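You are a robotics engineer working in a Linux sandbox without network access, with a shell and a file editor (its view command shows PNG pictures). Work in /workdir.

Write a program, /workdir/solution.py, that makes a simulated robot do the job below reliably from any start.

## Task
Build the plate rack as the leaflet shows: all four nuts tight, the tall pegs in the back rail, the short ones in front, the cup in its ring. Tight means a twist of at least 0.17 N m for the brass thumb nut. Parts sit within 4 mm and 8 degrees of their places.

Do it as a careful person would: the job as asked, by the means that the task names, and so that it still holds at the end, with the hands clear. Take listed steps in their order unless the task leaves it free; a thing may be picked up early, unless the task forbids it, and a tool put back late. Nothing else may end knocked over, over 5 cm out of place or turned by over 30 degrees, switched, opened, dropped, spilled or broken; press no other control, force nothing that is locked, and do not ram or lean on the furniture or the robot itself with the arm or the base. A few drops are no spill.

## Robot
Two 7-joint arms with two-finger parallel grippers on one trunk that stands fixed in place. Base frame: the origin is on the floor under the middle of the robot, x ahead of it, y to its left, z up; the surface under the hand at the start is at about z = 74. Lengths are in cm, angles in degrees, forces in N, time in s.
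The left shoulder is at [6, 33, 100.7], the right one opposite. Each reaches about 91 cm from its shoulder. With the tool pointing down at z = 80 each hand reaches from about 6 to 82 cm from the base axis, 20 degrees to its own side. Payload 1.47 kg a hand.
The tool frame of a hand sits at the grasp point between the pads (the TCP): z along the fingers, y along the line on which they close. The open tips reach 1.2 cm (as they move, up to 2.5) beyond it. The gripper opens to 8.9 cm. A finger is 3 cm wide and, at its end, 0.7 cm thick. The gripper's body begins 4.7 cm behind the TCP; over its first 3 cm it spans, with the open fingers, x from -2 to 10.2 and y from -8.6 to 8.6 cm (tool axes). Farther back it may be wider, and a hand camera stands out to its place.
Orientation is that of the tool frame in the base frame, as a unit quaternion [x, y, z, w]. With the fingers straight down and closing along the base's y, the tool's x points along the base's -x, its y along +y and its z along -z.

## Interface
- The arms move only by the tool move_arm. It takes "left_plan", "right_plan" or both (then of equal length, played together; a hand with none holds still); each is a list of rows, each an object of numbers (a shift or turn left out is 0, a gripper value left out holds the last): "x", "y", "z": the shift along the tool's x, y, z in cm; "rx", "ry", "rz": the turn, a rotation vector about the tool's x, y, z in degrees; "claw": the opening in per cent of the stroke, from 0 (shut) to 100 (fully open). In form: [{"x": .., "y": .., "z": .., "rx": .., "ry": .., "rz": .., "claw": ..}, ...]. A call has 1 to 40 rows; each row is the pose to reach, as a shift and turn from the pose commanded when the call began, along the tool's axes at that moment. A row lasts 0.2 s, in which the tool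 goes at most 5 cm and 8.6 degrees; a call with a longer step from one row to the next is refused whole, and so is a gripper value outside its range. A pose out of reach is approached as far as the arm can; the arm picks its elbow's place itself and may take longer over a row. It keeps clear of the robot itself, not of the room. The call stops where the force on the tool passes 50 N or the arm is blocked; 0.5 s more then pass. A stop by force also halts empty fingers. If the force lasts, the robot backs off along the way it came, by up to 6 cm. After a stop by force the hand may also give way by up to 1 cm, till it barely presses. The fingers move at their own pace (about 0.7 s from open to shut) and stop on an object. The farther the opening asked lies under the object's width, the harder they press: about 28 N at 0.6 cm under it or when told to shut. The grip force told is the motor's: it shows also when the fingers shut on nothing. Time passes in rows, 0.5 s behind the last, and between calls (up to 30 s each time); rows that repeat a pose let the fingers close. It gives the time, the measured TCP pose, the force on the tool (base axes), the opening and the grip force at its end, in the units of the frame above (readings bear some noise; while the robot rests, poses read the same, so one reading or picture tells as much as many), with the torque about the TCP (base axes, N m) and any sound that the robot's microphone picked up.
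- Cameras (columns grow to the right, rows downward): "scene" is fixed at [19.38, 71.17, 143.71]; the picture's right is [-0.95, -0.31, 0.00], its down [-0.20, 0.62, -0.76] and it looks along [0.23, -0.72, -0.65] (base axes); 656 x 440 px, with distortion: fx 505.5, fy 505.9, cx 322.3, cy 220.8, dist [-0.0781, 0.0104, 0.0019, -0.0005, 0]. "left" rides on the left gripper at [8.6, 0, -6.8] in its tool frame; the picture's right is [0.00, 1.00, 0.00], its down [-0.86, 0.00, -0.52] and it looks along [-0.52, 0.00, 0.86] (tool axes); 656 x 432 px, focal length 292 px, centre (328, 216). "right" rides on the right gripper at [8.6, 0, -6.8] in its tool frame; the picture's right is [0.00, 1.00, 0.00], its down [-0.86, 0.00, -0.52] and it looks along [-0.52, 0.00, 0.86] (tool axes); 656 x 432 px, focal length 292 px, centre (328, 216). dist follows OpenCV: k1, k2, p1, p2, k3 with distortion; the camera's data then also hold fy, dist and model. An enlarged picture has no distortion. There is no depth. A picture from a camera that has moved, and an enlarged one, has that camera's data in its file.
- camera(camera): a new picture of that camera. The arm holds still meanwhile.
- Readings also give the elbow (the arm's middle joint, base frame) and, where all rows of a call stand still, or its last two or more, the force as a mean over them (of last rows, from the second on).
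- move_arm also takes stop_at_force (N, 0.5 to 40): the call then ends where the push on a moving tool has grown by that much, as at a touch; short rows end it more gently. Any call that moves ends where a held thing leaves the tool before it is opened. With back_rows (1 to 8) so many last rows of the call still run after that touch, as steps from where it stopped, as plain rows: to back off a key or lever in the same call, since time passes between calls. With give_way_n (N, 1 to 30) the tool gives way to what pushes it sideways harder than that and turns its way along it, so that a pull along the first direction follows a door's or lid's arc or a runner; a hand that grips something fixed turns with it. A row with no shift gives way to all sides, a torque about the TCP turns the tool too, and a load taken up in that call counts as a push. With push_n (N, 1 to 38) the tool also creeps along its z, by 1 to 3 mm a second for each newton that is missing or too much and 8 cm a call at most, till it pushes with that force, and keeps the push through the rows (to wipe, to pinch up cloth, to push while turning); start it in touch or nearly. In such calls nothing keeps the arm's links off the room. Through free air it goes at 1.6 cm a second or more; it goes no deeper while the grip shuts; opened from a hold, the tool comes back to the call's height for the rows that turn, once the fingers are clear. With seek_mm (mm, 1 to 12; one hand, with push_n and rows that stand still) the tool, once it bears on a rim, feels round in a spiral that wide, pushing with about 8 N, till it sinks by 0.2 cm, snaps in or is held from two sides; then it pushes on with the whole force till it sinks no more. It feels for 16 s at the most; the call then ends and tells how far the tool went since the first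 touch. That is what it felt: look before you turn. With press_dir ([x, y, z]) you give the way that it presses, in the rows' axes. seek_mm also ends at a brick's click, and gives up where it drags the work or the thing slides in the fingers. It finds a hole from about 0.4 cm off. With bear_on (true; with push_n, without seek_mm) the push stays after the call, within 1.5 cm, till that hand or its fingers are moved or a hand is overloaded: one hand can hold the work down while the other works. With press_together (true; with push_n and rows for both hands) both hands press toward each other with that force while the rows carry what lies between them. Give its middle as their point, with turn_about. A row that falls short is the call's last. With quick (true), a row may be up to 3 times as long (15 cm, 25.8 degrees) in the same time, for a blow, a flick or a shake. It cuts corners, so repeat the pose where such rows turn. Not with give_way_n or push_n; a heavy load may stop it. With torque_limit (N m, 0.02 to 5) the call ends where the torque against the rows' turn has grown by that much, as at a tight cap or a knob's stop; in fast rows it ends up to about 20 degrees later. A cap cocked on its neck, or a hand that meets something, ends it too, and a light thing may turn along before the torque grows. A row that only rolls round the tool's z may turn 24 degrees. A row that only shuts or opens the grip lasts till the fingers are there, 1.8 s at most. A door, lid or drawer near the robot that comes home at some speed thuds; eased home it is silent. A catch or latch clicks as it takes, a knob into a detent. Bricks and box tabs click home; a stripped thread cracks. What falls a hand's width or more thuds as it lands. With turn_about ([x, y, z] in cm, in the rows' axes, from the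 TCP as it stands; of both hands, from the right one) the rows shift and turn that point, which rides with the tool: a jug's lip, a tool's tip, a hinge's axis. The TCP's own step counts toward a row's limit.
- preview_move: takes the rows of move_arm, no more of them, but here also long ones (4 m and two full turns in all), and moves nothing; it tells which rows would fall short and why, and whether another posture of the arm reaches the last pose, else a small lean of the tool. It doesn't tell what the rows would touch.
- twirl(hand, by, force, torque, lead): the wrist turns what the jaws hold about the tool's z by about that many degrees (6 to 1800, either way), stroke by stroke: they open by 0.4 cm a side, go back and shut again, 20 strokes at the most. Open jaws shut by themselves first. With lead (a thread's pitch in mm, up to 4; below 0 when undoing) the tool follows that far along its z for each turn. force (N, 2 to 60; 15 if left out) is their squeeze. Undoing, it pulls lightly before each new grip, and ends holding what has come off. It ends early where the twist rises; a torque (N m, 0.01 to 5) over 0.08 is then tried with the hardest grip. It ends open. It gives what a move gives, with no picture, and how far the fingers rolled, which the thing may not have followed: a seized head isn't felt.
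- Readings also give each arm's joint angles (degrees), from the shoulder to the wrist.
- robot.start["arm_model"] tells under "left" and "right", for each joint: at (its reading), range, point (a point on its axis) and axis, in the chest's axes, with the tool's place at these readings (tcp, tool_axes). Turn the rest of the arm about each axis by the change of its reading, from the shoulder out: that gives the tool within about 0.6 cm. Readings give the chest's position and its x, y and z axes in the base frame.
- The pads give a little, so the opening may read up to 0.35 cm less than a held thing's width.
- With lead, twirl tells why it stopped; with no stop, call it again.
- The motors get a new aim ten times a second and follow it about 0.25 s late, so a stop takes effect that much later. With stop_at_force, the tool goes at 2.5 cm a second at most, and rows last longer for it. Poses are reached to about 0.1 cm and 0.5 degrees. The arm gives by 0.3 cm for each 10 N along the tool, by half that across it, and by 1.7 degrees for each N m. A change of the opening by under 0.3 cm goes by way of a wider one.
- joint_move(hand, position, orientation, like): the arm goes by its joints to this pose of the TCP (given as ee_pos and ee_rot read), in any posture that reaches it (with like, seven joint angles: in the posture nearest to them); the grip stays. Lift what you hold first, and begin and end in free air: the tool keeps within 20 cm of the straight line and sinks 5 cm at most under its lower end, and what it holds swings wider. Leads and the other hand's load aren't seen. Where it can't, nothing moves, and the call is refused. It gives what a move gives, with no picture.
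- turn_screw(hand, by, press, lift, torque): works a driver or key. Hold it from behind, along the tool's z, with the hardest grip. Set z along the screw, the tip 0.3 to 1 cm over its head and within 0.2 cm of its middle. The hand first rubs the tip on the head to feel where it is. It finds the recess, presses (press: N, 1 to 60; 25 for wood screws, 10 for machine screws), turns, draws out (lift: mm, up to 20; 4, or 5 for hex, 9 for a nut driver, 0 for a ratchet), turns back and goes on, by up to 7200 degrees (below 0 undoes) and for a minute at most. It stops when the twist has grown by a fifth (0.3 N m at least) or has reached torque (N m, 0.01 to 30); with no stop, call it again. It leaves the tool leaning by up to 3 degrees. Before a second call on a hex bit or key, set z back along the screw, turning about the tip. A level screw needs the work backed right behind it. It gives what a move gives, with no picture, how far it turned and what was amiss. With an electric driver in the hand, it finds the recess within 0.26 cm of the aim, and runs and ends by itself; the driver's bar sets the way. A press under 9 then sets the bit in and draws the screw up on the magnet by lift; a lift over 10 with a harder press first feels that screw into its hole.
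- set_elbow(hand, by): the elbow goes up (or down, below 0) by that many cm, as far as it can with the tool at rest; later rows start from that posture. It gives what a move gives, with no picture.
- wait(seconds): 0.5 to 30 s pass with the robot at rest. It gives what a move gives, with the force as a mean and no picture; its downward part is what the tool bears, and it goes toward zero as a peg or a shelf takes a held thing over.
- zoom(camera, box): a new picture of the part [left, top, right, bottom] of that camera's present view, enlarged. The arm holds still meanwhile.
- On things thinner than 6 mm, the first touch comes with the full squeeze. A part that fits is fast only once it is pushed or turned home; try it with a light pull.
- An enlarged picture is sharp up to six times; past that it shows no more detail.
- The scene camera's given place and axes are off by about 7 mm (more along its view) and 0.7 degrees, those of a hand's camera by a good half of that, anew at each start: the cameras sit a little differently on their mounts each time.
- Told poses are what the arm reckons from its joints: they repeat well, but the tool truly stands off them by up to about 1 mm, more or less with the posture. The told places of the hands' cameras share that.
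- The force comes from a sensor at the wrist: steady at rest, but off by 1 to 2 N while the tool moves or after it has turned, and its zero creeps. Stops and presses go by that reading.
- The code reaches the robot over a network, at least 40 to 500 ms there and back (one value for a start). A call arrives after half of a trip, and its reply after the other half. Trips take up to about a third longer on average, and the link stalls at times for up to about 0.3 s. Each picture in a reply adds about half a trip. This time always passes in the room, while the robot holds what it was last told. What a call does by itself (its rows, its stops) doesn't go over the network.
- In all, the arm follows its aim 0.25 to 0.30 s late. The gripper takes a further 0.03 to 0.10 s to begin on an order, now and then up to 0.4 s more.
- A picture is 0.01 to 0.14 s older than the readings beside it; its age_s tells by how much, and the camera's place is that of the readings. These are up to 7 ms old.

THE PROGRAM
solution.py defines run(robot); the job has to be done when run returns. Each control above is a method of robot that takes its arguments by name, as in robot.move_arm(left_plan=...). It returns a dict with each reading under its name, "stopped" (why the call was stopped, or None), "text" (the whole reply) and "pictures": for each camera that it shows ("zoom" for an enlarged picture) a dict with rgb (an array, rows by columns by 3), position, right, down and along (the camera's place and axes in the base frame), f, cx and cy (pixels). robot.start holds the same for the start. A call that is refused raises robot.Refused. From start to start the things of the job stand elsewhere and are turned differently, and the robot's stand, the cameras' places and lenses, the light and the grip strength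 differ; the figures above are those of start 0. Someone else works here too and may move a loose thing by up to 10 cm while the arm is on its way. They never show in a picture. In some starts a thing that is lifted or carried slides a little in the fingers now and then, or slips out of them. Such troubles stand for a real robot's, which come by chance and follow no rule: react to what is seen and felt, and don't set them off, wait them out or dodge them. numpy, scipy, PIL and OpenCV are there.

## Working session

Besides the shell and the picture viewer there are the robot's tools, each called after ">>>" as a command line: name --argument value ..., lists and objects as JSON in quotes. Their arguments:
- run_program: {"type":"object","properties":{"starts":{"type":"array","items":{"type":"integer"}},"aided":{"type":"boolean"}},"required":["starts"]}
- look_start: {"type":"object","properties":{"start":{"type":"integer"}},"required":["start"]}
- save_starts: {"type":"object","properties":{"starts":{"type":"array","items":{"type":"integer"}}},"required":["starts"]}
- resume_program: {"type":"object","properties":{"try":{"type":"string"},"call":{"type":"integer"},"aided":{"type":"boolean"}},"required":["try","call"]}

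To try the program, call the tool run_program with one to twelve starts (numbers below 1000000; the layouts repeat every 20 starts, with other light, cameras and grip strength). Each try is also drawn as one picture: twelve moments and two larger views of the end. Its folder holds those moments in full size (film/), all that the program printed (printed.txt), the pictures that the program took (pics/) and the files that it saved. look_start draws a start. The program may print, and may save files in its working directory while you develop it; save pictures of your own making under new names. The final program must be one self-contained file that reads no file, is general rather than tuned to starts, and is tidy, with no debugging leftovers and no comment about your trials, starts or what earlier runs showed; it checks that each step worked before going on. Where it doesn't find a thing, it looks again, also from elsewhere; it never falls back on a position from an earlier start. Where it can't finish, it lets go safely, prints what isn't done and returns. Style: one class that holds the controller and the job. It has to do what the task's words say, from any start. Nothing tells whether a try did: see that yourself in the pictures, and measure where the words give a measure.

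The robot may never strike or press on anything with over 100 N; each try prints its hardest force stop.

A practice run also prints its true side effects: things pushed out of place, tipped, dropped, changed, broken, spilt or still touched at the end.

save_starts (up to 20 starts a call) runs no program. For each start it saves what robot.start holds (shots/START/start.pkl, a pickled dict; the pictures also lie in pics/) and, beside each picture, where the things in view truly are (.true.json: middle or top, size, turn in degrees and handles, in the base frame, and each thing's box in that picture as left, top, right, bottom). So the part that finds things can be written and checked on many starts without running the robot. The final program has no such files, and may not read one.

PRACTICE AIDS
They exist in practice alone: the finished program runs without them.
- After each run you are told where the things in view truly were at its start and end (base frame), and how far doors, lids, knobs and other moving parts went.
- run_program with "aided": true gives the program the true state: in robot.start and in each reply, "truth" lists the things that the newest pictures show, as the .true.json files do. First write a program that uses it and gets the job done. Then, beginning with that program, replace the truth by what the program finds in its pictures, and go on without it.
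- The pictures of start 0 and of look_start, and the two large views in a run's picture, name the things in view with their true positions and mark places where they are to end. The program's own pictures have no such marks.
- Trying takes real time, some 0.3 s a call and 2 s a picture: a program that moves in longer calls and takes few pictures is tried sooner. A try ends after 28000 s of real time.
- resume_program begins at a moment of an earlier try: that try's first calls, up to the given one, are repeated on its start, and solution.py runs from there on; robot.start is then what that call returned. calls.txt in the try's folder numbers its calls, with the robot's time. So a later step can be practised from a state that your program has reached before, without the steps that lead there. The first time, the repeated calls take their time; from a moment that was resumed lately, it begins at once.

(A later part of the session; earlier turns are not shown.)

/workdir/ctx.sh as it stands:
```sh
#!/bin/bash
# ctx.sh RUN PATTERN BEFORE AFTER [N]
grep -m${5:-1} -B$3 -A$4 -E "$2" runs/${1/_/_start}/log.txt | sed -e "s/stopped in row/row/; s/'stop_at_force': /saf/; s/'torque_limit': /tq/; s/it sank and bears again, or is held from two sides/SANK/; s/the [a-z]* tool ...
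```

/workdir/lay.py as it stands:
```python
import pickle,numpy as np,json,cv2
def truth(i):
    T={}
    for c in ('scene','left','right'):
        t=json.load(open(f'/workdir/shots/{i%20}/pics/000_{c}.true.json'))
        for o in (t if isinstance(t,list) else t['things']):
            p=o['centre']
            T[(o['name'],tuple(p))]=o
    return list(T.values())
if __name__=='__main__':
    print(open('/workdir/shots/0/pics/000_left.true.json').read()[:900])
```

```bash
cd /workdir && cat src/vision.py
```

```text
"""Builds the plate rack: bearers, rails, nuts, tall pegs, short pegs, cup.

Lengths are in cm, angles in degrees.  A pose is a 4 x 4 matrix; a part's own frame has its origin
under the part's middle and x along its length.  A stance is (x, y, z, yaw, tilt) of a hand: yaw is
the heading of its camera side, and tilt leans the fingers toward that side.
"""
from functools import cache
from itertools import combinations, pairwise, product
from types import SimpleNamespace as Record

import cv2
import numpy as np
from numpy.linalg import inv, norm
from scipy.ndimage import gaussian_filter1d
from scipy.optimize import least_squares
from scipy.spatial import cKDTree
from scipy.spatial.transform import Rotation

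# The kit.  The board's origin lies amid its four studs, with x toward the ring.
TABLE = 74.0
BOARD_TOP, NOTCH_FLOOR, STUD_TOP = 1.2, 1.2, 5.5
STUD_X, STUD_Y, RING_X, BOARD_MIDDLE = 11.2, 4.2, 17.6, 4.0
PEG_HOLES, PEG_HOLE_DEPTH = (-6.8, -3.4, 0.0, 3.4, 6.8), 1.65
STAND_SLOTS, STAND_ROWS, STAND_FLOOR = (-7.2, -3.6, 0.0, 3.6, 7.2), {'tall peg': -2.8, 'short peg': 2.8}, 0.4
SIZE = {'board': (35.4, 15.4, 1.2), 'stand': (18.0, 9.0, 2.4), 'bearer': (14.0, 2.4, 2.0),
        'rail': (25.6, 2.4, 2.0), 'nut': (2.4, 2.4, 1.47), 'cup': (5.6, 5.6, 9.0),
        'tall peg': (1.2, 1.2, 11.5), 'short peg': (1.2, 1.2, 7.0), 'stud': (0.6, 0.6, STUD_TOP),
        'leaflet': (43.0, 11.0, 29.5), 'peg top': (1.2, 1.2, 0),
        'frame': (25.6, 10.8, 4.4), 'rack': (25.6, 10.8, 5.87)}  # the board with its rails on; with its nuts too
RAIL_SEATS = [(0, y, BOARD_TOP + NOTCH_FLOOR) for y in (STUD_Y, -STUD_Y)]
NUT_SEATS = [(x, y, SIZE['frame'][2]) for y in (-STUD_Y, STUD_Y) for x in (-STUD_X, STUD_X)]
LEAFLET_LEAN = 0.268

# How the colour inside an edge differs from that outside.
DARK, BLUE, WARM, PALE, ANY = (-.7, -.6, -.3), (-1, 0, 1), (1, 0, -1), (0, .3, .9), (0, 0, 0)


def pose(place=(0, 0, 0), turn=(0, 0, 0)):
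    result = np.eye(4)
    result[:3, :3] = Rotation.from_rotvec(np.radians(turn)).as_matrix()
    result[:3, 3] = place
    return result


def place_and_turn(frame):
    return np.r_[frame[:3, 3], Rotation.from_matrix(frame[:3, :3]).as_rotvec(degrees=True)]


def apply(frame, points):
    return np.asarray(points, float) @ frame[:3, :3].T + frame[:3, 3]


def heading(vector):
    return np.degrees(np.arctan2(vector[1], vector[0]))


def wrap(angle, period=360):
    return (angle + period / 2) % period - period / 2


def tool_pose(stance):
    return pose(stance[:3], (0, 0, stance[3])) @ np.diag([1., -1, -1, 1]) @ pose(turn=(0, stance[4], 0))


def corners(xs, ys, zs):
    return np.array(list(product(xs, ys, zs)), float)


def finger_reach(opening):
    """How far the fingertips stand beyond the TCP."""
    return np.interp(opening, (0, 2.5, 4.5, 6.5, 8.9), (2.5, 2.5, 2.35, 2.0, 1.2))


@cache
def hull(kind):
    """Points round a part, in its own frame."""
    length, width, height = SIZE[kind]
    if length != width:
        rings = [rectangle(-length / 2, length / 2, width / 2, z, ANY, .8, 0) for z in (0, height)]
    else:
        rings = [circle((0, 0, z), width / 2, ANY, 8 + 4 * int(width)) for z in np.linspace(0, height, int(height) + 2)]
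    return np.vstack(rings)[:, :3]


# Edge models: each row is a point, the edge's direction (inside to its left) and a colour cue.

def circle(middle, radius, cue, count=24):
    angle = np.arange(count) * 2 * np.pi / count
    cos, sin, zero = np.cos(angle), np.sin(angle), 0 * angle
    return np.c_[np.c_[cos, sin, zero] * radius + middle, -sin, cos, zero, np.tile(cue, (count, 1))]


def line(start, end, cue, step=0.5, spare=0.2):
    way = np.subtract(end, start)
    length = norm(way)
    along = np.linspace(spare, length - spare, max(2, int(length / step)))[:, None]
    return np.c_[start + along * way / length, np.tile(np.r_[way / length, cue], (len(along), 1))]


def rectangle(x0, x1, half, z, cue, step=0.5, spare=0.3):
    ends = [(x0, -half, z), (x1, -half, z), (x1, half, z), (x0, half, z)]
    return np.vstack([line(ends[i - 1], ends[i], cue, step, spare) for i in range(4)])


def flanks(x, y, radius, z0, z1, eye, cue, step=0.3):
    """The two sides and the near half of the foot of an upright cylinder, as seen from the eye."""
    toward = eye[:2] - (x, y)
    if norm(toward) < 3 * radius:
        return np.empty((0, 9))
    facing, half = np.radians(heading(toward)), np.arccos(radius / norm(toward))
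    right, left = [(x + radius * np.cos(a), y + radius * np.sin(a)) for a in (facing + half, facing - half)]
    foot = circle((x, y, z0), radius, cue, 60 if radius == .6 else 16)
    return np.vstack([line((*right, z0), (*right, z1), cue, step), line((*left, z1), (*left, z0), cue, step),
                      foot[(foot[:, :2] - (x, y)) @ toward > .3 * radius * norm(toward)]])


def shifted(model, by):
    return model + np.r_[by, np.zeros(6)]


def edges(kind, eye):
    """The edges by which a part is known, as seen from the eye (both in the part's frame)."""
    length, width, height = SIZE[kind]
    if kind == 'rail':
        parts = [circle((x, 0, height - .05), .64, DARK) for x in PEG_HOLES]
        parts += [circle((x, 0, height), .35, DARK, 16) for x in (-STUD_X, STUD_X)]
        parts += [rectangle(-length / 2, length / 2, width / 2, height, ANY, 1)]
    elif kind == 'frame':
        parts = [shifted(part, seat) for seat in RAIL_SEATS for part in edges('rail', eye)]
    elif kind == 'rack':
        parts = [part[abs(part[:, 0]) < STUD_X - 2.5] for part in edges('frame', eye)]
        parts += [shifted(part, seat) for seat in NUT_SEATS for part in edges('nut', eye)]
        parts += [circle((RING_X, 0, 1.8), 3.27, ANY)]
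    elif kind == 'bearer':
        holes = np.vstack([circle((x, 0, NOTCH_FLOOR), .35, DARK, 32) for x in (-STUD_Y, STUD_Y)])
        leaves_notch = holes[:, 0] + (eye[0] - holes[:, 0]) * (height - NOTCH_FLOOR) / (eye[2] - NOTCH_FLOOR)
        parts = [holes[abs(abs(leaves_notch) - STUD_Y) < 1.1]]
        parts += [rectangle(a, b, width / 2, height, ANY, .35) for a, b in ((-7, -5.44), (-2.96, 2.96), (5.44, 7))]
    elif kind == 'nut':
        parts = [circle((0, 0, height), .33, DARK), circle((0, 0, height - .05), 1.15, ANY, 32)]
    elif kind == 'cup':
        parts = [circle((0, 0, height), 2.4, DARK, 40), circle((0, 0, height), 2.8, ANY),
                 flanks(0, 0, 2.8, 0, height, eye, ANY, 1)]
    elif kind == 'stand':
        parts = [rectangle(-length / 2, length / 2, width / 2, height, PALE)]
    elif kind == 'leaflet':
        up = np.array([0, LEAFLET_LEAN, 1]) * 12
        left, right = np.array([[-length / 2, 0, 0], [length / 2, 0, 0]])
        parts = [line(left + up, left, PALE), line(left, right, PALE), line(right, right + up, PALE)]
    elif kind == 'board':
        parts = [rectangle(BOARD_MIDDLE - length / 2, BOARD_MIDDLE + length / 2, width / 2, height, BLUE, 1, 1.8),
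                 circle((RING_X, 0, 1.8), 3.27, ANY)]
        parts += [flanks(x, y, .28, BOARD_TOP, STUD_TOP, eye, WARM)
                  for x, y in product((-STUD_X, STUD_X), (-STUD_Y, STUD_Y))]
    elif kind == 'peg top':
        parts = [circle((0, 0, -.06), .56, ANY, 48)]
    else:
        parts = [circle((0, 0, height - .1), .6, ANY, 48), flanks(0, 0, .6, .1, height, eye, WARM, .6)]
    return parts


def project(view, points):
    local = apply(inv(view.camera), points)
    return view.centre + view.f * local[..., :2] / np.maximum(local[..., 2:], .5)


def colours(image, pixels):
    pixels = pixels.astype(np.float32)
    return cv2.remap(image, pixels[..., 0], pixels[..., 1], cv2.INTER_LINEAR, borderMode=cv2.BORDER_REPLICATE)


def cover(view, points):
    """Marks what lies behind these points as hidden."""
    outline = cv2.convexHull(np.clip(project(view, points), -2e4, 2e4).astype(np.int32))
    cv2.fillConvexPoly(view.clear, outline, 0)


def shown(view, pixels):
    height, width = view.clear.shape
    u, v = np.moveaxis(np.clip(pixels + .5, 0, (width - 1, height - 1)).astype(int), -1, 0)
    return view.clear[v, u] > 0


def make_view(picture, tool, mount, opening):
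    rgb = picture['rgb'].astype(np.float32)
    view = Record(rgb=rgb, tool=tool, camera=tool @ mount, f=picture['f'],
                  centre=np.array([picture['cx'], picture['cy']]) - .5, clear=np.zeros(rgb.shape[:2], np.uint8))
    view.clear[4:-4, 4:-4] = 1
    tip, inner = finger_reach(opening), opening / 2 - .15
    for side in (-1, 1):
        pad = np.vstack([corners((-1.6, 1.6), (inner, inner + .9), (tip,)),
                         corners((-1.6, 1.6), (inner, inner + 1.5), (tip - 4,))])
        link = np.vstack([corners((-1.6, 1.6), (inner, inner + 2), (tip - 4,)),
                          corners((-1.9, 1.9), (1, inner + 4.5), (tip - 7, -8))])
        for points in (pad, link):
            cover(view, apply(tool, points * (1, side, 1)))
    return view


def match_edges(view, model, frame, reach):
    """Seeks each model edge in the picture, up to reach cm across it."""
    points = apply(frame, model[:, :3])
    pixels = project(view, points)
    seen = shown(view, pixels)
    if seen.sum() < 8:
        return None
    model, points, pixels = model[seen], points[seen], pixels[seen]
    tangent = project(view, points + .01 * model[:, 3:6] @ frame[:3, :3].T) - pixels
    tangent /= norm(tangent, axis=1, keepdims=True) + 1e-12
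    inward = tangent[:, ::-1] * (1, -1)
    scale = view.f / apply(inv(view.camera), points)[:, 2]
    span = np.maximum(reach * scale, 2.5)
    blur = max(.6, .012 * np.median(scale), np.median(span) / 12)
    step = blur / 1.5
    count = int(np.percentile(span, 80) / step) + 5
    offsets = np.arange(-count, count + 1) * step
    across = pixels[:, None] + offsets[:, None] * inward[:, None]
    lanes = np.array([colours(view.rgb, across + s * blur * tangent[:, None]) for s in (-2, -1, 0, 1, 2)])
    lanes *= 3.8 / (lanes.mean(axis=(0, 2, 3), keepdims=True) + 30)
    slope = gaussian_filter1d(lanes.mean(axis=0), 1.5, axis=1, order=1)
    slope_along = gaussian_filter1d(lanes[3:].sum(axis=0) - lanes[:2].sum(axis=0), 1.5, axis=1) / 9
    cue = model[:, 6:]
    strength = np.where(cue.any(axis=1, keepdims=True), np.einsum('nkc,nc->nk', slope, cue), norm(slope, axis=2))
    before, here, after = strength[:, :-2], strength[:, 1:-1], strength[:, 2:]
    window = np.maximum(1 - (offsets[1:-1] / (1.2 * span[:, None])) ** 2, 0)
    merit = here * window * (here > before) * (here >= after)
    best = np.arange(len(model)), merit.argmax(axis=1)
    bend = np.minimum(before[best] - 2 * here[best] + after[best], -1e-9)
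    shift = offsets[1:-1][best[1]] + step * np.clip((before[best] - after[best]) / (2 * bend), -1, 1)
    shift += np.clip(slope[best].mean(axis=1), -.7, .7)  # light bleeds over an edge's dark side
    parallel = abs(np.sum(slope[best] * slope_along[best], axis=1)) < .45 * np.sum(slope[best] ** 2, axis=1)
    return Record(points=model[:, :3], pixels=pixels + shift[:, None] * inward, inward=inward, scale=scale,
                  weight=np.clip((merit[best] - .025) / .06, 0, 1) * np.where(parallel, 1, .15), seen=seen)


def misfit(view, frame, match):
    """How far the matched edges lie from the model's, in pixels."""
    return np.sum((match.pixels - project(view, apply(frame, match.points))) * match.inward, axis=1)


def fit(view, kind, frame, loose=(1, 1, 0, 0, 0, 10), reaches=(.6, .3, .15, .1)):
    """Moves a part's pose onto its edges; loose says how far each of its six freedoms may be off."""
    basis, top = np.diag(loose)[np.nonzero(loose)], pose((0, 0, SIZE[kind][2]))
    change = np.zeros(len(basis))

    def moved(amounts):
        return frame @ top @ pose(*(amounts @ basis).reshape(2, 3)) @ inv(top)

    for reach in reaches:
        eye = apply(inv(moved(change)), view.camera[:3, 3])
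        match = match_edges(view, np.vstack(edges(kind, eye)), moved(change), reach)
        if match is None:
            return Record(pose=frame, share=0, seen=0, match=None)
        noise = np.hypot(.4, (.04 if kind == 'peg top' else .025) * match.scale)
        for narrowing in (1, .6, .35):
            error = misfit(view, moved(change), match)
            slopes = np.column_stack([(error - misfit(view, moved(change + 1e-3 * unit), match)) * 1e3
                                      for unit in np.eye(len(basis))])
            limit = np.maximum(narrowing * reach * match.scale, noise)
            weighted = slopes.T * match.weight / (1 + (error / limit) ** 2) ** 2 / (2 * limit) ** 2
            change += np.linalg.solve(weighted @ slopes + np.eye(len(basis)), weighted @ error - change)
    match.good = (abs(misfit(view, moved(change), match)) < 2.5 * noise) & (match.weight > .2)
    return Record(pose=moved(change), share=match.good.mean(), seen=match.seen.mean(), match=match)


def plan_slopes(view, z, cue, cell, blur):
    """The picture laid onto a level: the places of its cells and the cue's slope, at most 1 long."""
    middle = view.camera[:2, 3] + view.camera[:2, 2] * (view.camera[2, 3] - z)
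    span = np.arange(-1, 1, cell / min(45, 1.5 * (view.camera[2, 3] - z))) * min(45, 1.5 * (view.camera[2, 3] - z))
    places = np.stack(np.broadcast_arrays(middle[0] + span, middle[1] + span[:, None], z), axis=-1)
    pixels = project(view, places)
    tone = cv2.GaussianBlur(np.log(colours(view.rgb, pixels) + 20) @ np.float32(cue), (0, 0), blur)
    slope = np.stack(np.gradient(tone)[::-1], axis=-1) * 2.5 * blur
    return places, slope / (norm(slope, axis=2, keepdims=True) + .08) * shown(view, pixels)[..., None]


def outline_score(slope, model, cell):
    """How well the slopes point into an outline, for each place of it."""
    half = int(abs(model[:, :2]).max() / cell) + 2
    kernel = np.zeros((2 * half + 1, 2 * half + 1, 2), np.float32)
    column, row = np.round(model[:, :2].T / cell).astype(int) + half
    np.add.at(kernel, (row, column), np.c_[-model[:, 4], model[:, 3]] / len(model))
    return sum(cv2.filter2D(slope[..., i], -1, kernel[..., i], borderType=cv2.BORDER_CONSTANT) for i in (0, 1))


def peaks(score, least, apart):
    found = np.argwhere((score > least) & (score >= cv2.dilate(score, np.ones((apart, apart)))))
    return sorted(map(tuple, found), key=lambda cell: -score[cell])


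def dark_rounds(view, z, radius):
    """Middles of dark round openings on a level, the clearest first."""
    cell = .09 if radius < 1 else .14
    places, slope = plan_slopes(view, z, DARK, cell, 1.2)
    score = outline_score(slope, circle((0, 0, 0), radius, DARK, 96), cell)
    return [places[at] for at in peaks(score, .5, 9)[:40]]


def outlines(view, model, yaws):
    """Poses on the table at which a large level outline may lie."""
    places, slope = plan_slopes(view, TABLE + model[0, 2], model[0, 6:], .35, 1.3)
    scores = []
    for yaw in yaws:
        turn = pose(turn=(0, 0, yaw))
        scores.append(outline_score(slope, np.c_[apply(turn, model[:, :3]), apply(turn, model[:, 3:6])], .35))
    best = np.take(yaws, np.argmax(scores, axis=0))
    return [pose((*places[at][:2], TABLE), (0, 0, best[at])) for at in peaks(np.max(scores, axis=0), .3, 9)[:4]]


def guesses(view, kind, level):
    """Rough poses at which a part of this kind may stand on a level."""
    length, width, height = SIZE[kind]
    if kind == 'leaflet':
        foot = line((-length / 2, 0, 0), (length / 2, 0, 0), PALE, .3)
        return [frame @ pose((x, 0, 0)) for frame in outlines(view, foot, range(-120, -58, 2)) for x in range(-4, 5)]
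    if kind in ('board', 'stand'):
        top = rectangle(-length / 2, length / 2, width / 2, height, BLUE if kind == 'board' else PALE, .3)
        origin = pose((-BOARD_MIDDLE if kind == 'board' else 0, 0, 0))
        return [frame @ pose(turn=(0, 0, yaw)) @ origin
                for frame in outlines(view, top, range(0, 180, 3)) for yaw in (0, 180)]
    if kind in ('nut', 'cup'):
        return [pose((x, y, level)) for x, y, _ in dark_rounds(view, level + height, .33 if kind == 'nut' else 2.4)]
    z, radius, apart = (height, .64, 13.6) if kind == 'rail' else (NOTCH_FLOOR, .35, 2 * STUD_Y)
    return [pose((*(a + b)[:2] / 2, level), (0, 0, heading(b - a)))
            for a, b in combinations(dark_rounds(view, level + z, radius), 2) if abs(norm(b - a) / apart - 1) < .05]


def right_colour(view, kind, frame):
    """Whether the top of a supposed part has the tint of its material."""
    radius, least, most = {'nut': (.75, (.72, .2), (1.1, 1.1)), 'cup': (2.6, (.6, .2), (1, .8)),
                           'stand': (1.5, (.85, .7), (1.2, 1.3)), 'leaflet': (0, (.85, .7), (1.2, 1.3))}.get(kind, (1, 0, 9))
    spots = line((-15, .3, 1.1), (15, .3, 1.1), ANY) if kind == 'leaflet' else circle((0, 0, SIZE[kind][2]), radius, ANY)
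    pixels = project(view, apply(frame, spots[:, :3]))
    colour = np.median(colours(view.rgb, pixels[None])[0], axis=0) + 1
    return np.all(colour[1:] / colour[0] > least) and np.all(colour[1:] / colour[0] < most)


def upright_freedom(kind, height=0.):
    """The freedoms of a part that stands on something level."""
    return 1, 1, height, 0, 0, 0 if SIZE[kind][0] == SIZE[kind][1] else 10


def convincing(kind, result, seen=.5, expected=False):
    """Whether enough edges were in view and were met; less will do for a part that is expected there."""
    return result.seen > seen and result.share > CONVINCING_SHARE[kind] - .12 * expected


def detect(view, kind, level=TABLE, height_doubt=0.):
    """Poses of all parts of a kind that the view shows, the clearest first."""
    fits = [fit(view, kind, guess, upright_freedom(kind, height_doubt)) for guess in guesses(view, kind, level)]
    found = []
    for one in sorted(fits, key=lambda one: -one.share * one.seen):
        apart = all(norm(one.pose[:2, 3] - other[:2, 3]) > .9 * SIZE[kind][1] for other in found)
        if apart and convincing(kind, one) and right_colour(view, kind, one.pose):
            found.append(pose((*one.pose[:2, 3], level), (0, 0, heading(one.pose[:, 0]))))
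    return found


CONVINCING_SHARE = {'board': .62, 'stand': .55, 'leaflet': .6, 'bearer': .76, 'rail': .76, 'nut': .78, 'cup': .76,
                    'frame': .7, 'rack': .7, 'peg top': .62, 'tall peg': .8, 'short peg': .8}
NOMINAL_MOUNT = pose((8.65, 0, -6.76), (0, -31.13, 0)) @ pose(turn=(0, 0, 90))


def refine_mount(mount, sightings, rails):
    """Solves for a camera's mount and the rails' poses from (view, rail number, matched edges)."""
    def unpack(values):
        return (mount @ pose(values[:3], values[3:6]),
                [rail @ pose((x, y, 0), (0, 0, yaw)) for rail, (x, y, yaw) in zip(rails, values[6:].reshape(-1, 3))])

    def errors(values):
        trial_mount, trial_rails = unpack(values)
        result = []
        for view, number, match in sightings:
            view.camera = view.tool @ trial_mount
            result.append((misfit(view, trial_rails[number], match) / match.scale)[match.good])
        return np.concatenate(result + [values[:6] * .3])

    solution = least_squares(errors, np.zeros(6 + 3 * len(rails)), loss='soft_l1', f_scale=.05)
    return (*unpack(solution.x), solution.fun[:-6].std())
```

```bash
cd /workdir && W=230 ./ctx.sh 013_47 slipped 22 1; cat src/dev.py mk.py
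```

```text
sight rail [-0.08 0.03 0. 0. 0. 0.04] 1 0.883
#86 t152.3 l mv 5 [34.87 10.94 78.93] [-88.2 0. -0.2] o3.24/0 J 49 -12 29 -51 ez 130
#87 t154.5 l mv 8 {saf7} [34.88 10.8 76.84] [-88.2 -0.1 -0.1] F [-0.1 -0.3 0.1] M [0.04 -0.01 0.] o3.24/0 J 49 -11 24 -52 ez 129
#88 t155.7 l mv 2 [34.87 10.8 76.85] [-88.2 0. -0.2] o2.39/28 J 49 -11 24 -52 ez 129
#89 t158.3 l mv 10 [47.79 6.32 84.48] [-88.5 -0.1 0.1] o2.39/28 J 49 -17 46 -60 ez 128
#90 V35 measure_grip 1
grip rail change [-0.01 -0.03 -0. -0. 0.26 0.04] 0.973 0.714
#91 V36 over_seat 1
board [-0. -0.02 -0.05 0. 0. 0.19] 1 0.154
#92 t161.0 l mv 9 [43.54 11.19 82.59] [-88.5 0.3 0.3] o2.39/28 J 48 -18 39 -62 ez 129
bring [0. 0.02 0.02] -0.201
#93 t165.0 l mv 28 {saf10} [43.59 11.16 80.92] [-88.5 0.4 0.4] F [-0.2 0.8 -0.2] M [-0.05 -0.01 -0.01] o2.39/28 J 47 -17 36 -63 ez 129 row 17: FORCE LINE
gap rail 1.71 [0.04 -0.06]
#94 t167.7 l mv 3 {'push_n': 8, 'seek_mm': 2.5} [43.58 11.24 80.14] [-88.7 1. 0.] F [1.1 -0.3 -0.1] M [-0.03 -0.03 -0.04] o2.39/28 J 46 -16 34 -64 ez 129 row 3: SANK MEAS {'went': [-0.04, 0.06, -0.58]}
gap after seek rail 0.931 [0.05 -0.01]
#95 t170.4 l mv 6 [43.51 11.33 83.28] [-88.5 0.9 0.3] o2.44/28 J 46 -17 39 -62 ez 129
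#96 t172.2 l mv 6 [47.45 6.5 84.34] [-89.1 0.1 1.1] o2.44/28 J 46 -14 46 -61 ez 128
#97 V37 measure_grip 1
grip rail change [-0.04 0.04 -0.16 -0. -2.93 -0.04] 0.935 0.816
#98 V38 over_seat 1
board [0.02 0.41 0. 0. 0. -3.46] 0.512 0.158
#99 t175.0 l mv 7 [48.48 5.87 92.31] [-88.6 -0.9 -2.6] o0.0/23 J 48 -15 55 -55 ez 129 row 6: the held thing left the tool MEAS
TROUBLE the rail slipped out of the fingers
#100 t178.4 l mv 7 [47.8 11.4 95.64] [-91.3 15. -0.2] o8.88/0 J 40 -18 54 -78 ez 130


import sys, pickle, base64, traceback, zlib
np.set_printoptions(linewidth=250, suppress=True, precision=2)
LOG, VIEWS, STATES, FITS = [], [], {}, []
def log(*a):
    LOG.append(' '.join(' '.join(f'{x:.3g}' if isinstance(x, float) else str(x) for x in a).replace('array', '').replace('[ ', '[').split()).replace(' ]', ']').replace('[ ', '['))
class Spy:
    def __init__(s, r): s.r = r; s.start = r.start; s.Refused = r.Refused; s.n = 0
    def __getattr__(s, name):
        def f(**k):
            r = getattr(s.r, name)(**k); s.n += 1; h = s.b.hand
            if name in ('camera', 'zoom'):
                p = list(r['pictures'].values())[0]; b = s.b
                VIEWS.append(dict(p, rgb=cv2.imencode('.png', p['rgb'])[1].tobytes(), tool=b.tool(), opening=b.read('opening'), hand=h, truth=r.get('truth'),
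                                  tag=traceback.extract_stack()[-3].name, args={k: v for k, v in sys._getframe(2).f_locals.items() if k in ('kind', 'frame', 'freedom')}, state=b.state()))
                log(f'#{s.n} V{len(VIEWS)-1}', VIEWS[-1]['tag'], round(p['f'] / 292, 1))
            else:
                rows = k.get(h + '_plan', [])
                T = pose(r[h + '_ee_pos'], Rotation.from_quat(r[h + '_ee_rot']).as_rotvec(degrees=True))
                ang = np.array([heading((-T[1, 1], T[0, 1])), heading((-T[2, 2], T[2, 0])), np.degrees(T[2, 1])])
                log(f'#{s.n} t{r["time"]}', h[0], name.replace('move_arm', 'mv'), len(rows) or '', {a: v for a, v in k.items() if 'plan' not in a and a not in ('hand', 'press_dir')} or '',
                    np.array(r[h + '_ee_pos']), ang.round(1), *(('F', np.array(r[h + '_ft_force']), 'M', np.array(r[h + '_moment'])) if len(k) > 1 and 'elbow' not in name else ()), f"o{r[h + '_opening']}/{r[h + '_finger_force']:.0f}", *[w.upper() for w in ('thud', 'crack', 'click', 'sound') if w in r['text']],
                    'J', *[round(r[h + '_joint angles'][j]) for j in (0, 2, 5, 6)], 'ez', round(r[h + '_elbow'][2]), (r['stopped'] or '').replace("; the commanded pose now lies on the row's line, as far along as the tool got", ' LINE').replace('the force on the tool changed by as much as was asked', 'FORCE').replace('; the commanded pose is now the measured one', ' MEAS').replace(' (left hand)', '').replace(' (right hand)', ''),
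                    {a: v for a, v in r.items() if any(w in a for w in ('sound', 'rolled', 'strokes', 'touch', 'heard'))} or '')
            return r
        return f
class Dev(RackBuilder):
    def state(self):
        return pickle.dumps({k: v for k, v in vars(self).items() if k not in ('robot', 'reading')})
    def checkpoint(self):
        n = sum(s.done for s in self.seats)
        STATES[n] = (self.robot.n, self.state(), {k: v for k, v in self.reading.items() if k not in ('pictures', 'truth', 'text')})
        log('==== SEAT', n, 'call', self.robot.n)
        if n >= STOP_AT: raise RuntimeError('dev stop')
def run(robot):
    spy = Spy(robot)
    if RESUME:
        n, state, reading = pickle.loads(zlib.decompress(base64.b64decode(RESUME)))
        blank = dict(rgb=np.zeros((432, 656, 3), np.uint8), f=292., cx=328., cy=216.)
        spy.start = {**reading, 'pictures': {'left': blank, 'right': blank}}; spy.n = n
    b = spy.b = Dev(spy)
    if RESUME: vars(b).update(pickle.loads(state))
    try:
        EXPERIMENT(b) if 'EXPERIMENT' in globals() else b.build()
    except Exception:
        print(traceback.format_exc()[-900:]); log(traceback.format_exc())
    finally:
        open('log.txt', 'w').write('\n'.join(LOG) + '\n'); pickle.dump(STATES, open('states.pkl', 'wb'))
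        for i in range(0, len(VIEWS), 20): pickle.dump(VIEWS[i:i + 20], open(f'views{i:03}.pkl', 'wb'))
"""mk.py [stop=N] [resume=RUN:SEAT] [exp=file]"""
import sys,pickle,base64,zlib,glob
o=dict(a.split('=') for a in sys.argv[1:])
s=open('src/vision.py').read()+open('src/control.py').read()+open('src/dev.py').read()
r=None
if 'resume' in o:
    run,n=o['resume'].split(':'); d=glob.glob(f'runs/{run}*')[0]; st=pickle.load(open(d+'/states.pkl','rb'))[int(n)]
    r=base64.b64encode(zlib.compress(pickle.dumps(st))); print('resume',d,'call',st[0])
s+=f"\nRESUME = {r!r}\nSTOP_AT = {o.get('stop',99)}\n"
if 'exp' in o: s+=open(o['exp']).read()
open('solution.py','w').write(s)
```

```bash
cd /workdir && cat t2.py dv.py ed.py | head -90; python3 t2.py 3 0.9 013_42:31,33,34 013_47:36,38,39
```

```text
"""t2.py cols scale run:idx ... : redo what the builder did with each view and draw the last fit"""
from dv import *
ims=[];L=[];C={}
for a in sys.argv[3:]:
    run,idx=a.split(':'); run=run.replace('_','_start')
    V=C.setdefault(run,None) or views(run); C[run]=V
    for i in map(int,idx.split(',')):
        b,v=builder(V[i]); seat=([s for s in b.seats if not s.done]+[None])[0]; FITS.clear()
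        try:
            if v.tag=='over_seat': b.seat_in(v,seat)
            elif v.tag=='measure_grip': b.measure_grip(); FITS.sort(key=lambda f:f[2].share*f[2].seen)
            elif v.tag=='sight': b.sight(**V[i]['args'])
        except LookupError as e: print(e)
        if FITS: vv,k,r=FITS[-1]; ims.append(draw(vv,[r],2)); L.append(f'{a[:6]} {i} {v.tag} {k} {r.share:.2f} {r.seen:.2f}')
        else: ims.append(draw(v,[],2,False)); L.append(f'{a[:6]} {i} {v.tag}')
grid(ims,L,int(sys.argv[1]),float(sys.argv[2])/2)
import pickle,time,glob,sys
exec(open('/workdir/src/vision.py').read()+open('/workdir/src/control.py').read())
from show import shots, grid
from lay import truth
np.set_printoptions(linewidth=200,suppress=True,precision=2)
def log(*a): print(*(f'{x:.3f}' if isinstance(x,float) else x for x in a))
def views(run):
    V=[]
    for f in sorted(glob.glob(f'/workdir/runs/{run}/views*.pkl')): V+=pickle.load(open(f,'rb'))
    return V
def builder(s):
    """a builder frozen at a saved view"""
    b=RackBuilder.__new__(RackBuilder); vars(b).update(pickle.loads(s['state']))
    p=dict(s,rgb=cv2.imdecode(np.frombuffer(s['rgb'],np.uint8),1))
    v=make_view(p,s['tool'],b.mounts.get(b.hand,NOMINAL_MOUNT),s['opening']); v.tag=s['tag']
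    b.tool=lambda: s['tool']; b.look=lambda *a: v; b.reading={b.hand+'_opening':s['opening']}
    return b,v
def draw(v,fits=(),k=2,mask=True):
    im=v.rgb.copy()
    if mask: im[v.clear==0]=im[v.clear==0]*.8+(0,0,70)
    im=cv2.resize(im,None,fx=k,fy=k,interpolation=cv2.INTER_CUBIC).clip(0,255).astype('u1')
    for f in fits:
        m=f.match
        if m is None: continue
        for p,g in zip(project(v,apply(f.pose,m.points)),m.good):
            cv2.circle(im,tuple(int(x) for x in (p+.5)*k),2,(0,255,0) if g else (255,0,255),-1)
    return im
def tpose(o):
    n=o['name'];c=o['centre']
    if 'board' in n: return 'board',pose((c[0],c[1],74),(0,0,o['yaw']))@pose((-4,0,0))
    if 'bearer' in n: return 'bearer',pose((c[0],c[1],c[2]-1),(0,0,o['yaw']+90))
    for k in ('rail','cup','nut','tall peg','short peg'):
        if k in n: return k,pose((c[0],c[1],c[2]-SIZE[k][2]/2),(0,0,o['yaw']))
    return n,None
_fit=fit; FITS=[]
def fit(view,*a,**k):
    r=_fit(view,*a,**k); FITS.append((view,a[0],r)); return r
if __name__=='__main__':
    V=views(sys.argv[1]); idx=[i for a in sys.argv[4:] for i in range(int(a.split('-')[0]),min(len(V),int(a.split('-')[-1])+1))]
    grid([builder(V[i])[1].rgb for i in idx],[f"{i} {V[i]['tag']}" for i in idx],int(sys.argv[2]),float(sys.argv[3]))
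def edit(path,*pairs):
    s=open('/workdir/src/'+path+'.py').read()
    for a,b in pairs:
        if isinstance(a,tuple):
            i=s.index(a[0]);j=s.index(a[1],i+1);s=s[:i]+b+s[j:]
        else:
            assert s.count(a)==1,(s.count(a),a)
            s=s.replace(a,b)
    open('/workdir/src/'+path+'.py','w').write(s)
board [-0.   -0.   -0.05  0.    0.    0.01] 1.000 0.150
board [-0.01  0.21  0.    0.    0.    2.2 ] 0.125 0.153
board [-0.   -0.02 -0.05  0.    0.    0.19] 1.000 0.154
board [ 0.02  0.41  0.    0.    0.   -3.46] 0.512 0.158
```

View /workdir/pics/m.png

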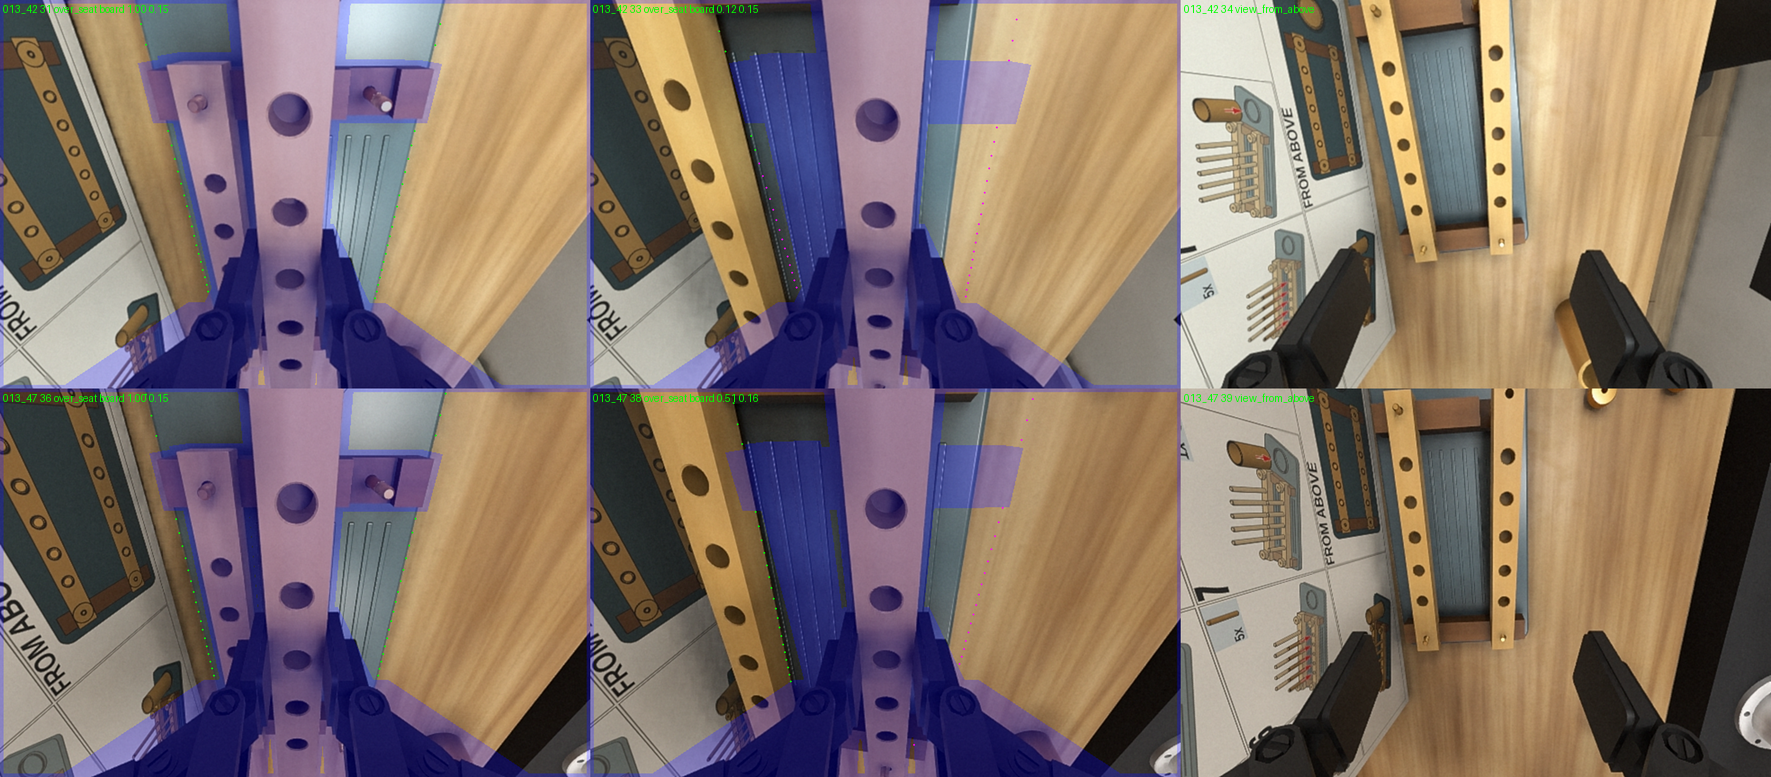

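```bash
cd /workdir && for s in 40 42 45 47 48 49 50 52 53; do echo "== $s: $(grep -E '^gap' runs/013_start$s/log.txt | sed -E 's/gap after seek ([a-z ]+) ([-0-9.e]+) .*/>\2/; s/gap (b|r|n|t|s|c)[a-z ]+ ([-0-9.e]+) .*/\1\2/' | tr '\n' ' ')"; done; grep -h "SANK\|push_n" runs/013_start*/log.txt | sed -e "s/it sank and bears again, or is held from two sides/SANK/; s/the [a-z]* tool went since the first touch/went/; s/{'push_n': 8, 'seek_mm': 2.5}//; s/J .* ez [0-9]*//; s/stopped in row//" | cut -c1-200 | head -40
```

```text
== 40: b0.00438 b-0.0595 r0.0252 r0.916 >-0.013 n0.643 n0.637 n0.634 n0.648 t0.0169 t1.49 >-0.116 t0.108 t0.0126 t1.4 >-0.0388 s1.46 >-0.0439 s1.54 >0.0329 s1.49 >0.0186 s1.49 >-0.0635 s0.0246 c0.00418 
== 42: b2.97 >0.0249 b2.91 >-0.0243 r1.71 >0.000824 r1.71 >0.895 
== 45: b2.98 >0.0475 b2.97 >-0.0355 r1.73 >0.0113 r1.74 >-0.0019 n1.03 >0.455 n0.604 n0.663 n0.621 t0.0359 t0.0264 t1.49 >-0.118 t0.0318 t1.53 >0.0289 s0.0484 s0.0691 s1.55 >0.0694 s1.5 >-0.0551 s0.0266 c0.0369 
== 47: b2.97 >0.0261 b0.028 r0.00223 r1.71 >0.931 
== 48: b0.033 b2.92 >0.00852 r0.925 >-0.00743 r0.0132 n0.694 n0.623 n0.681 n0.69 t1.5 >0.0668 t0.0746 t1.49 >0.0732 t-0.0104 t0.0114 s0.0487 s1.5 >0.0395 s0.048 s1.51 >0.0359 s0.0107 c0.0352 
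== 49: b2.95 >0.0223 b2.94 >0.0251 r0.00685 r1.79 >0.038 n1 >0.395 n0.603 n0.617 n0.612 t0.00154 t1.47 >0.000246 t-0.000288 t0.0144 t-0.0249 s1.42 >-0.031 s0.0123 s0.00796 s1.44 >-0.0041 s-0.0372 c0.0475 
== 50: b2.87 >-0.0567 b0.0395 r0.00906 r0.0233 n0.93 >0.48 n0.898 >0.478 n1.04 >0.62 n0.674 t-0.00407 t-0.0138 t0.0386 t0.0032 t0.0306 s1.45 >-0.0252 s1.47 >-0.0825 s1.45 >-0.00372 s1.53 >0.0428 s0.0389 c-0.0288 
== 52: b0.0496 b0.288 >0.178 r1.73 >0.00064 r1.72 >-0.0147 n0.926 >0.446 n1.02 >0.596 n0.72 n0.684 t1.49 >0.0119 t0.00469 t-0.0351 t1.45 >0.0157 t-0.0394 s0.0772 s0.0071 s0.0485 s0.0284 s0.00803 c-0.0343 
== 53: b-0.00781 b0.00289 r1.8 >0.0465 r0.0542 n0.692 n0.74 n0.716 n0.716 t0.0793 t0.1 t0.0324 t0.0318 t1.4 >-0.0823 s0.0348 s1.45 >-0.0294 s1.5 >0.0184 s0.0177 s1.46 >0.0447 c-0.00865 
#86 t185.0 l mv 3  [48.47 9.71 79.2] [-90.8 -1.9 0.1] F [-0.2 -0.5 1.] M [-0.16 0. -0.05] o2.41/24   3: SANK MEAS {'went': [0.01, -0.06, -0.92]}
#447 t928.1 r mv 3  [57. 13.1 87.15] [88.7 8.3 -0.1] F [-0.8 -1.2 8.6] M [-0.14 0.05 -0.01] o1.2/24  {'went': [0.04, -0.08, -0.13]}
#490 t1020.9 r mv 3  [56.94 3.11 87.33] [89.3 8.3 -0.7] F [-0.1 0. 2.] M [-0.02 0.01 -0.01] o1.2/24   3: SANK MEAS {'went': [0.08, 0.01, -1.46]}
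#505 t1069.2 r mv 3  [48.63 16.81 82.7] [88.6 8.1 -0.1] F [-4.2 -4.1 6.4] M [-0.04 0.13 -0.01] o1.2/24  {'went': [0.05, 0.15, -0.05]}
#520 t1102.6 r mv 3  [48.44 13.26 82.85] [89.2 0.1 0.7] F [1.4 -0.5 1.2] M [-0.01 0.06 0.] o1.2/24   3: SANK MEAS {'went': [-0.1, -0.05, -1.48]}
#535 t1134.8 r mv 3  [48.42 9.69 82.77] [89.2 0.8 0.5] F [0.5 -0.1 0.4] M [0.02 0.06 0.] o1.2/24   3: SANK MEAS {'went': [-0.07, -0.05, -1.47]}
#550 t1182.1 r mv 3  [48.51 6.58 82.69] [88.2 0.4 0.1] F [-3.8 -0.1 5.] M [-0.01 0.15 0.01] o1.2/24  {'went': [0.03, 0.08, -0.06]}
#43 t92.3 l mv 3  [61.01 16. 78.04] [3.8 -0.1 0.1] F [-0.8 0.5 1.3] M [0. -0.06 0.03] o2.4/24   3: SANK MEAS {'went': [-0.13, -0.05, -2.92]}
#58 t121.4 l mv 3  [59.63 38.33 78.06] [3.1 0.3 0.] F [0.6 0. -0.1] M [0. 0.07 0.] o2.4/24   3: SANK MEAS {'went': [-0.07, -0.04, -2.93]}
#73 t152.0 l mv 3  [64.48 27.48 79.19] [-86.4 -0.2 -0.] F [-0.1 -0.3 0.1] M [0.08 0.04 0.02] o2.4/24   3: SANK MEAS {'went': [-0.06, 0.1, -1.73]}
#88 t180.1 l mv 3  [56.15 26.94 80.1] [-86. 0.5 0.5] F [0.3 -0.6 1.4] M [-0.01 -0.04 0.01] o2.4/24   3: SANK MEAS {'went': [-0.03, 0.11, -0.82]}
#80 t162.2 l mv 3  [45.66 8.38 77.99] [-5.3 0.5 -0.] F [-0.9 0.5 1.] M [0. -0.07 0.01] o2.39/28   3: SANK MEAS {'went': [-0.15, 0.02, -2.92]}
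#95 t192.6 l mv 3  [47.85 30.63 77.97] [-5.4 -0.1 -0.1] F [0.2 0.2 0.] M [0.02 0. 0.01] o2.39/28   3: SANK MEAS {'went': [-0.09, 0.01, -3.01]}
#110 t221.7 l mv 3  [50.99 19.26 79.19] [-95.8 2.3 -0.1] F [0.4 0.3 1.6] M [-0.11 0.08 -0.03] o2.39/28   3: SANK MEAS {'went': [-0.05, 0.18, -1.72]}
#125 t248.7 l mv 3  [42.63 20.02 79.24] [-95.9 0.2 -0.] F [0.1 -0.2 0.5] M [0.2 0. 0.] o2.39/27   3: SANK MEAS {'went': [-0.06, 0.15, -1.73]}
#140 t273.8 l mv 3  [43.69 31.17 81.72] [84.6 -0. 0.] F [-0.1 -0.2 1.2] M [0.01 -0.08 0.02] o2.48/28   3: SANK MEAS {'went': [-0.13, -0.01, -0.56]}
#490 t904.0 l mv 3  [50.93 19.05 87.16] [-97.3 -0.2 0.1] F [-2.7 1.4 6.9] M [0.16 0.29 0.01] o1.16/28  {'went': [0.06, -0.11, -0.18]}
#520 t959.5 l mv 3  [50.17 12.28 87.28] [-95.8 8.3 0.6] F [-0.2 0. 0.7] M [0. -0.05 0.01] o1.2/28   3: SANK MEAS {'went': [-0.03, -0.03, -1.47]}
#566 t1050.9 l mv 3  [42.53 20.16 82.81] [-96.3 0. 0.3] F [0.2 0.1 1.] M [0.04 0.04 0.] o1.2/28   3: SANK MEAS {'went': [-0.03, 0.02, -1.47]}
#581 t1094.4 l mv 3  [42.21 16.63 82.66] [-96.9 -0.4 0.3] F [-2.7 5.8 7.] M [0.26 0.11 0.] o1.16/28  {'went': [0.04, -0.1, -0.1]}
#51 t95.6 l mv 3  [47.98 0.21 78.2] [1. 8.3 -0.] F [-0.3 -0.1 0.5] M [0.03 -0.02 0.02] o2.39/28   3: SANK MEAS {'went': [-0.12, -0.02, -2.93]}
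#94 t167.7 l mv 3  [43.58 11.24 80.14] [-88.7 1. 0.] F [1.1 -0.3 -0.1] M [-0.03 -0.03 -0.04] o2.39/28   3: SANK MEAS {'went': [-0.04, 0.06, -0.58]}
#89 t198.7 l mv 3  [56.86 35.83 78.06] [2.9 0.3 0.5] F [0.1 0.1 0.8] M [0.01 0.01 0.01] o2.4/28   3: SANK MEAS {'went': [-0.04, 0.14, -2.92]}
#104 t234.8 l mv 3  [61.44 24.69 79.25] [-87.4 1.1 -0.2] F [-0.5 0.6 1.4] M [0.02 -0.09 0.09] o2.4/28   3: SANK MEAS {'went': [-0.12, 0.0, -0.92]}
#479 t1015.4 l mv 3  [61.12 31. 87.33] [92.5 8. -0.4] F [-0.1 -0.1 0.6] M [0. 0.04 0.02] o1.19/28   3: SANK MEAS {'went': [-0.01, -0.07, -1.47]}
#509 t1082.0 l mv 3  [61.41 24.45 87.27] [-88.2 7.7 0.9] F [0. 0.3 0.5] M [0.02 -0.05 0.] o1.19/28   3: SANK MEAS {'went': [0.02, -0.03, -1.47]}
#571 t1221.3 l mv 3  [52.75 27.52 82.86] [92.4 -0.2 0.5] F [-0.4 -0.1 0.3] M [0.04 -0.01 0.] o1.19/28   3: SANK MEAS {'went': [-0.12, 0.06, -1.47]}
#600 t1300.9 l mv 3  [53.17 20.77 82.83] [-88. 7.7 0.5] F [-6.4 2.2 7.] M [0.13 0.31 0.01] o1.19/28  {'went': [0.1, -0.04, -0.01]}
#37 t83.1 l mv 3  [54.77 9.15 77.99] [-1.4 0.7 -0.1] F [-0.1 0.1 -0.6] M [-0.02 -0.04 0.] o2.41/27   3: SANK MEAS {'went': [-0.06, -0.02, -2.93]}
#52 t110.6 l mv 3  [55.36 31.46 78.03] [-1.4 0.2 0.2] F [-0.4 0.2 0.6] M [0. 0.04 -0.01] o2.41/27   3: SANK MEAS {'went': [-0.05, -0.04, -2.93]}
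#81 t163.3 l mv 3  [50.75 20.49 79.46] [-91.4 8.2 -0.] F [-0.6 -0.3 1.2] M [-0.17 -0.04 -0.07] o2.41/28   3: SANK MEAS {'went': [-0.13, -0.02, -1.73]}
#98 t206.1 l mv 3  [51.07 31.64 81.67] [87.1 -0.2 -0.1] F [-2.3 -5. 10.] M [-0.05 0. -0.01] o2.51/28  {'went': [-0.11, -0.03, -0.57]}
#414 t770.9 l mv 3  [59.11 23.6 87.36] [-91.3 15.7 0.7] F [-0.6 0.2 0.1] M [0.02 0.06 0.] o1.19/28   3: SANK MEAS {'went': [0.0, -0.01, -1.47]}
#487 t934.5 l mv 3  [50.74 27.53 82.83] [-92.2 8. 0.5] F [-6.6 1. 7.7] M [0. 0.28 0.] o1.19/28  {'went': [0.07, 0.05, -0.02]}
#535 t1032.7 r mv 3  [50.41 17.17 82.76] [88.6 7.9 0.1] F [-0.1 0. 0.7] M [-0.03 -0.02 0.] o1.19/27   3: SANK MEAS {'went': [-0.02, -0.03, -1.46]}
#36 t88.6 l mv 3  [57.15 -5.19 78.16] [-3. 8.3 0.4] F [-3.1 0.3 6.8] M [-0.01 -0.01 0.88] o2.45/28  {'went': [-0.12, 0.07, -0.1]}
#97 t196.5 l mv 3  [53.34 17.32 81.7] [-91.8 0.2 -0.] F [-0.8 0.7 0.3] M [0.04 0.06 0.] o2.57/28   3: SANK MEAS {'went': [-0.01, 0.02, -0.14]}
#168 t327.8 l mv 3  [52.74 -5.17 81.73] [-91.8 0.5 -1.1] F [0.3 0.2 0.] M [0.02 0.02 0.01] o2.48/28   3: SANK MEAS {'went': [-0.11, 0.06, -0.11]}
#241 t456.5 l mv 3  [61.67 17.13 82.12] [-91.2 15.9 0.3] F [-0.4 0.6 1.1] M [-0.01 -0.02 0.01] o2.51/28   3: SANK MEAS {'went': [-0.08, 0.06, -0.41]}
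#500 t921.8 r mv 3  [53.23 12.92 82.76] [88.4 8.1 0.2] F [-0.1 -1.2 1.7] M [-0.03 0.06 0.01] o1.21/28   3: SANK MEAS {'went': [-0.03, 0.15, -0.03]}
```

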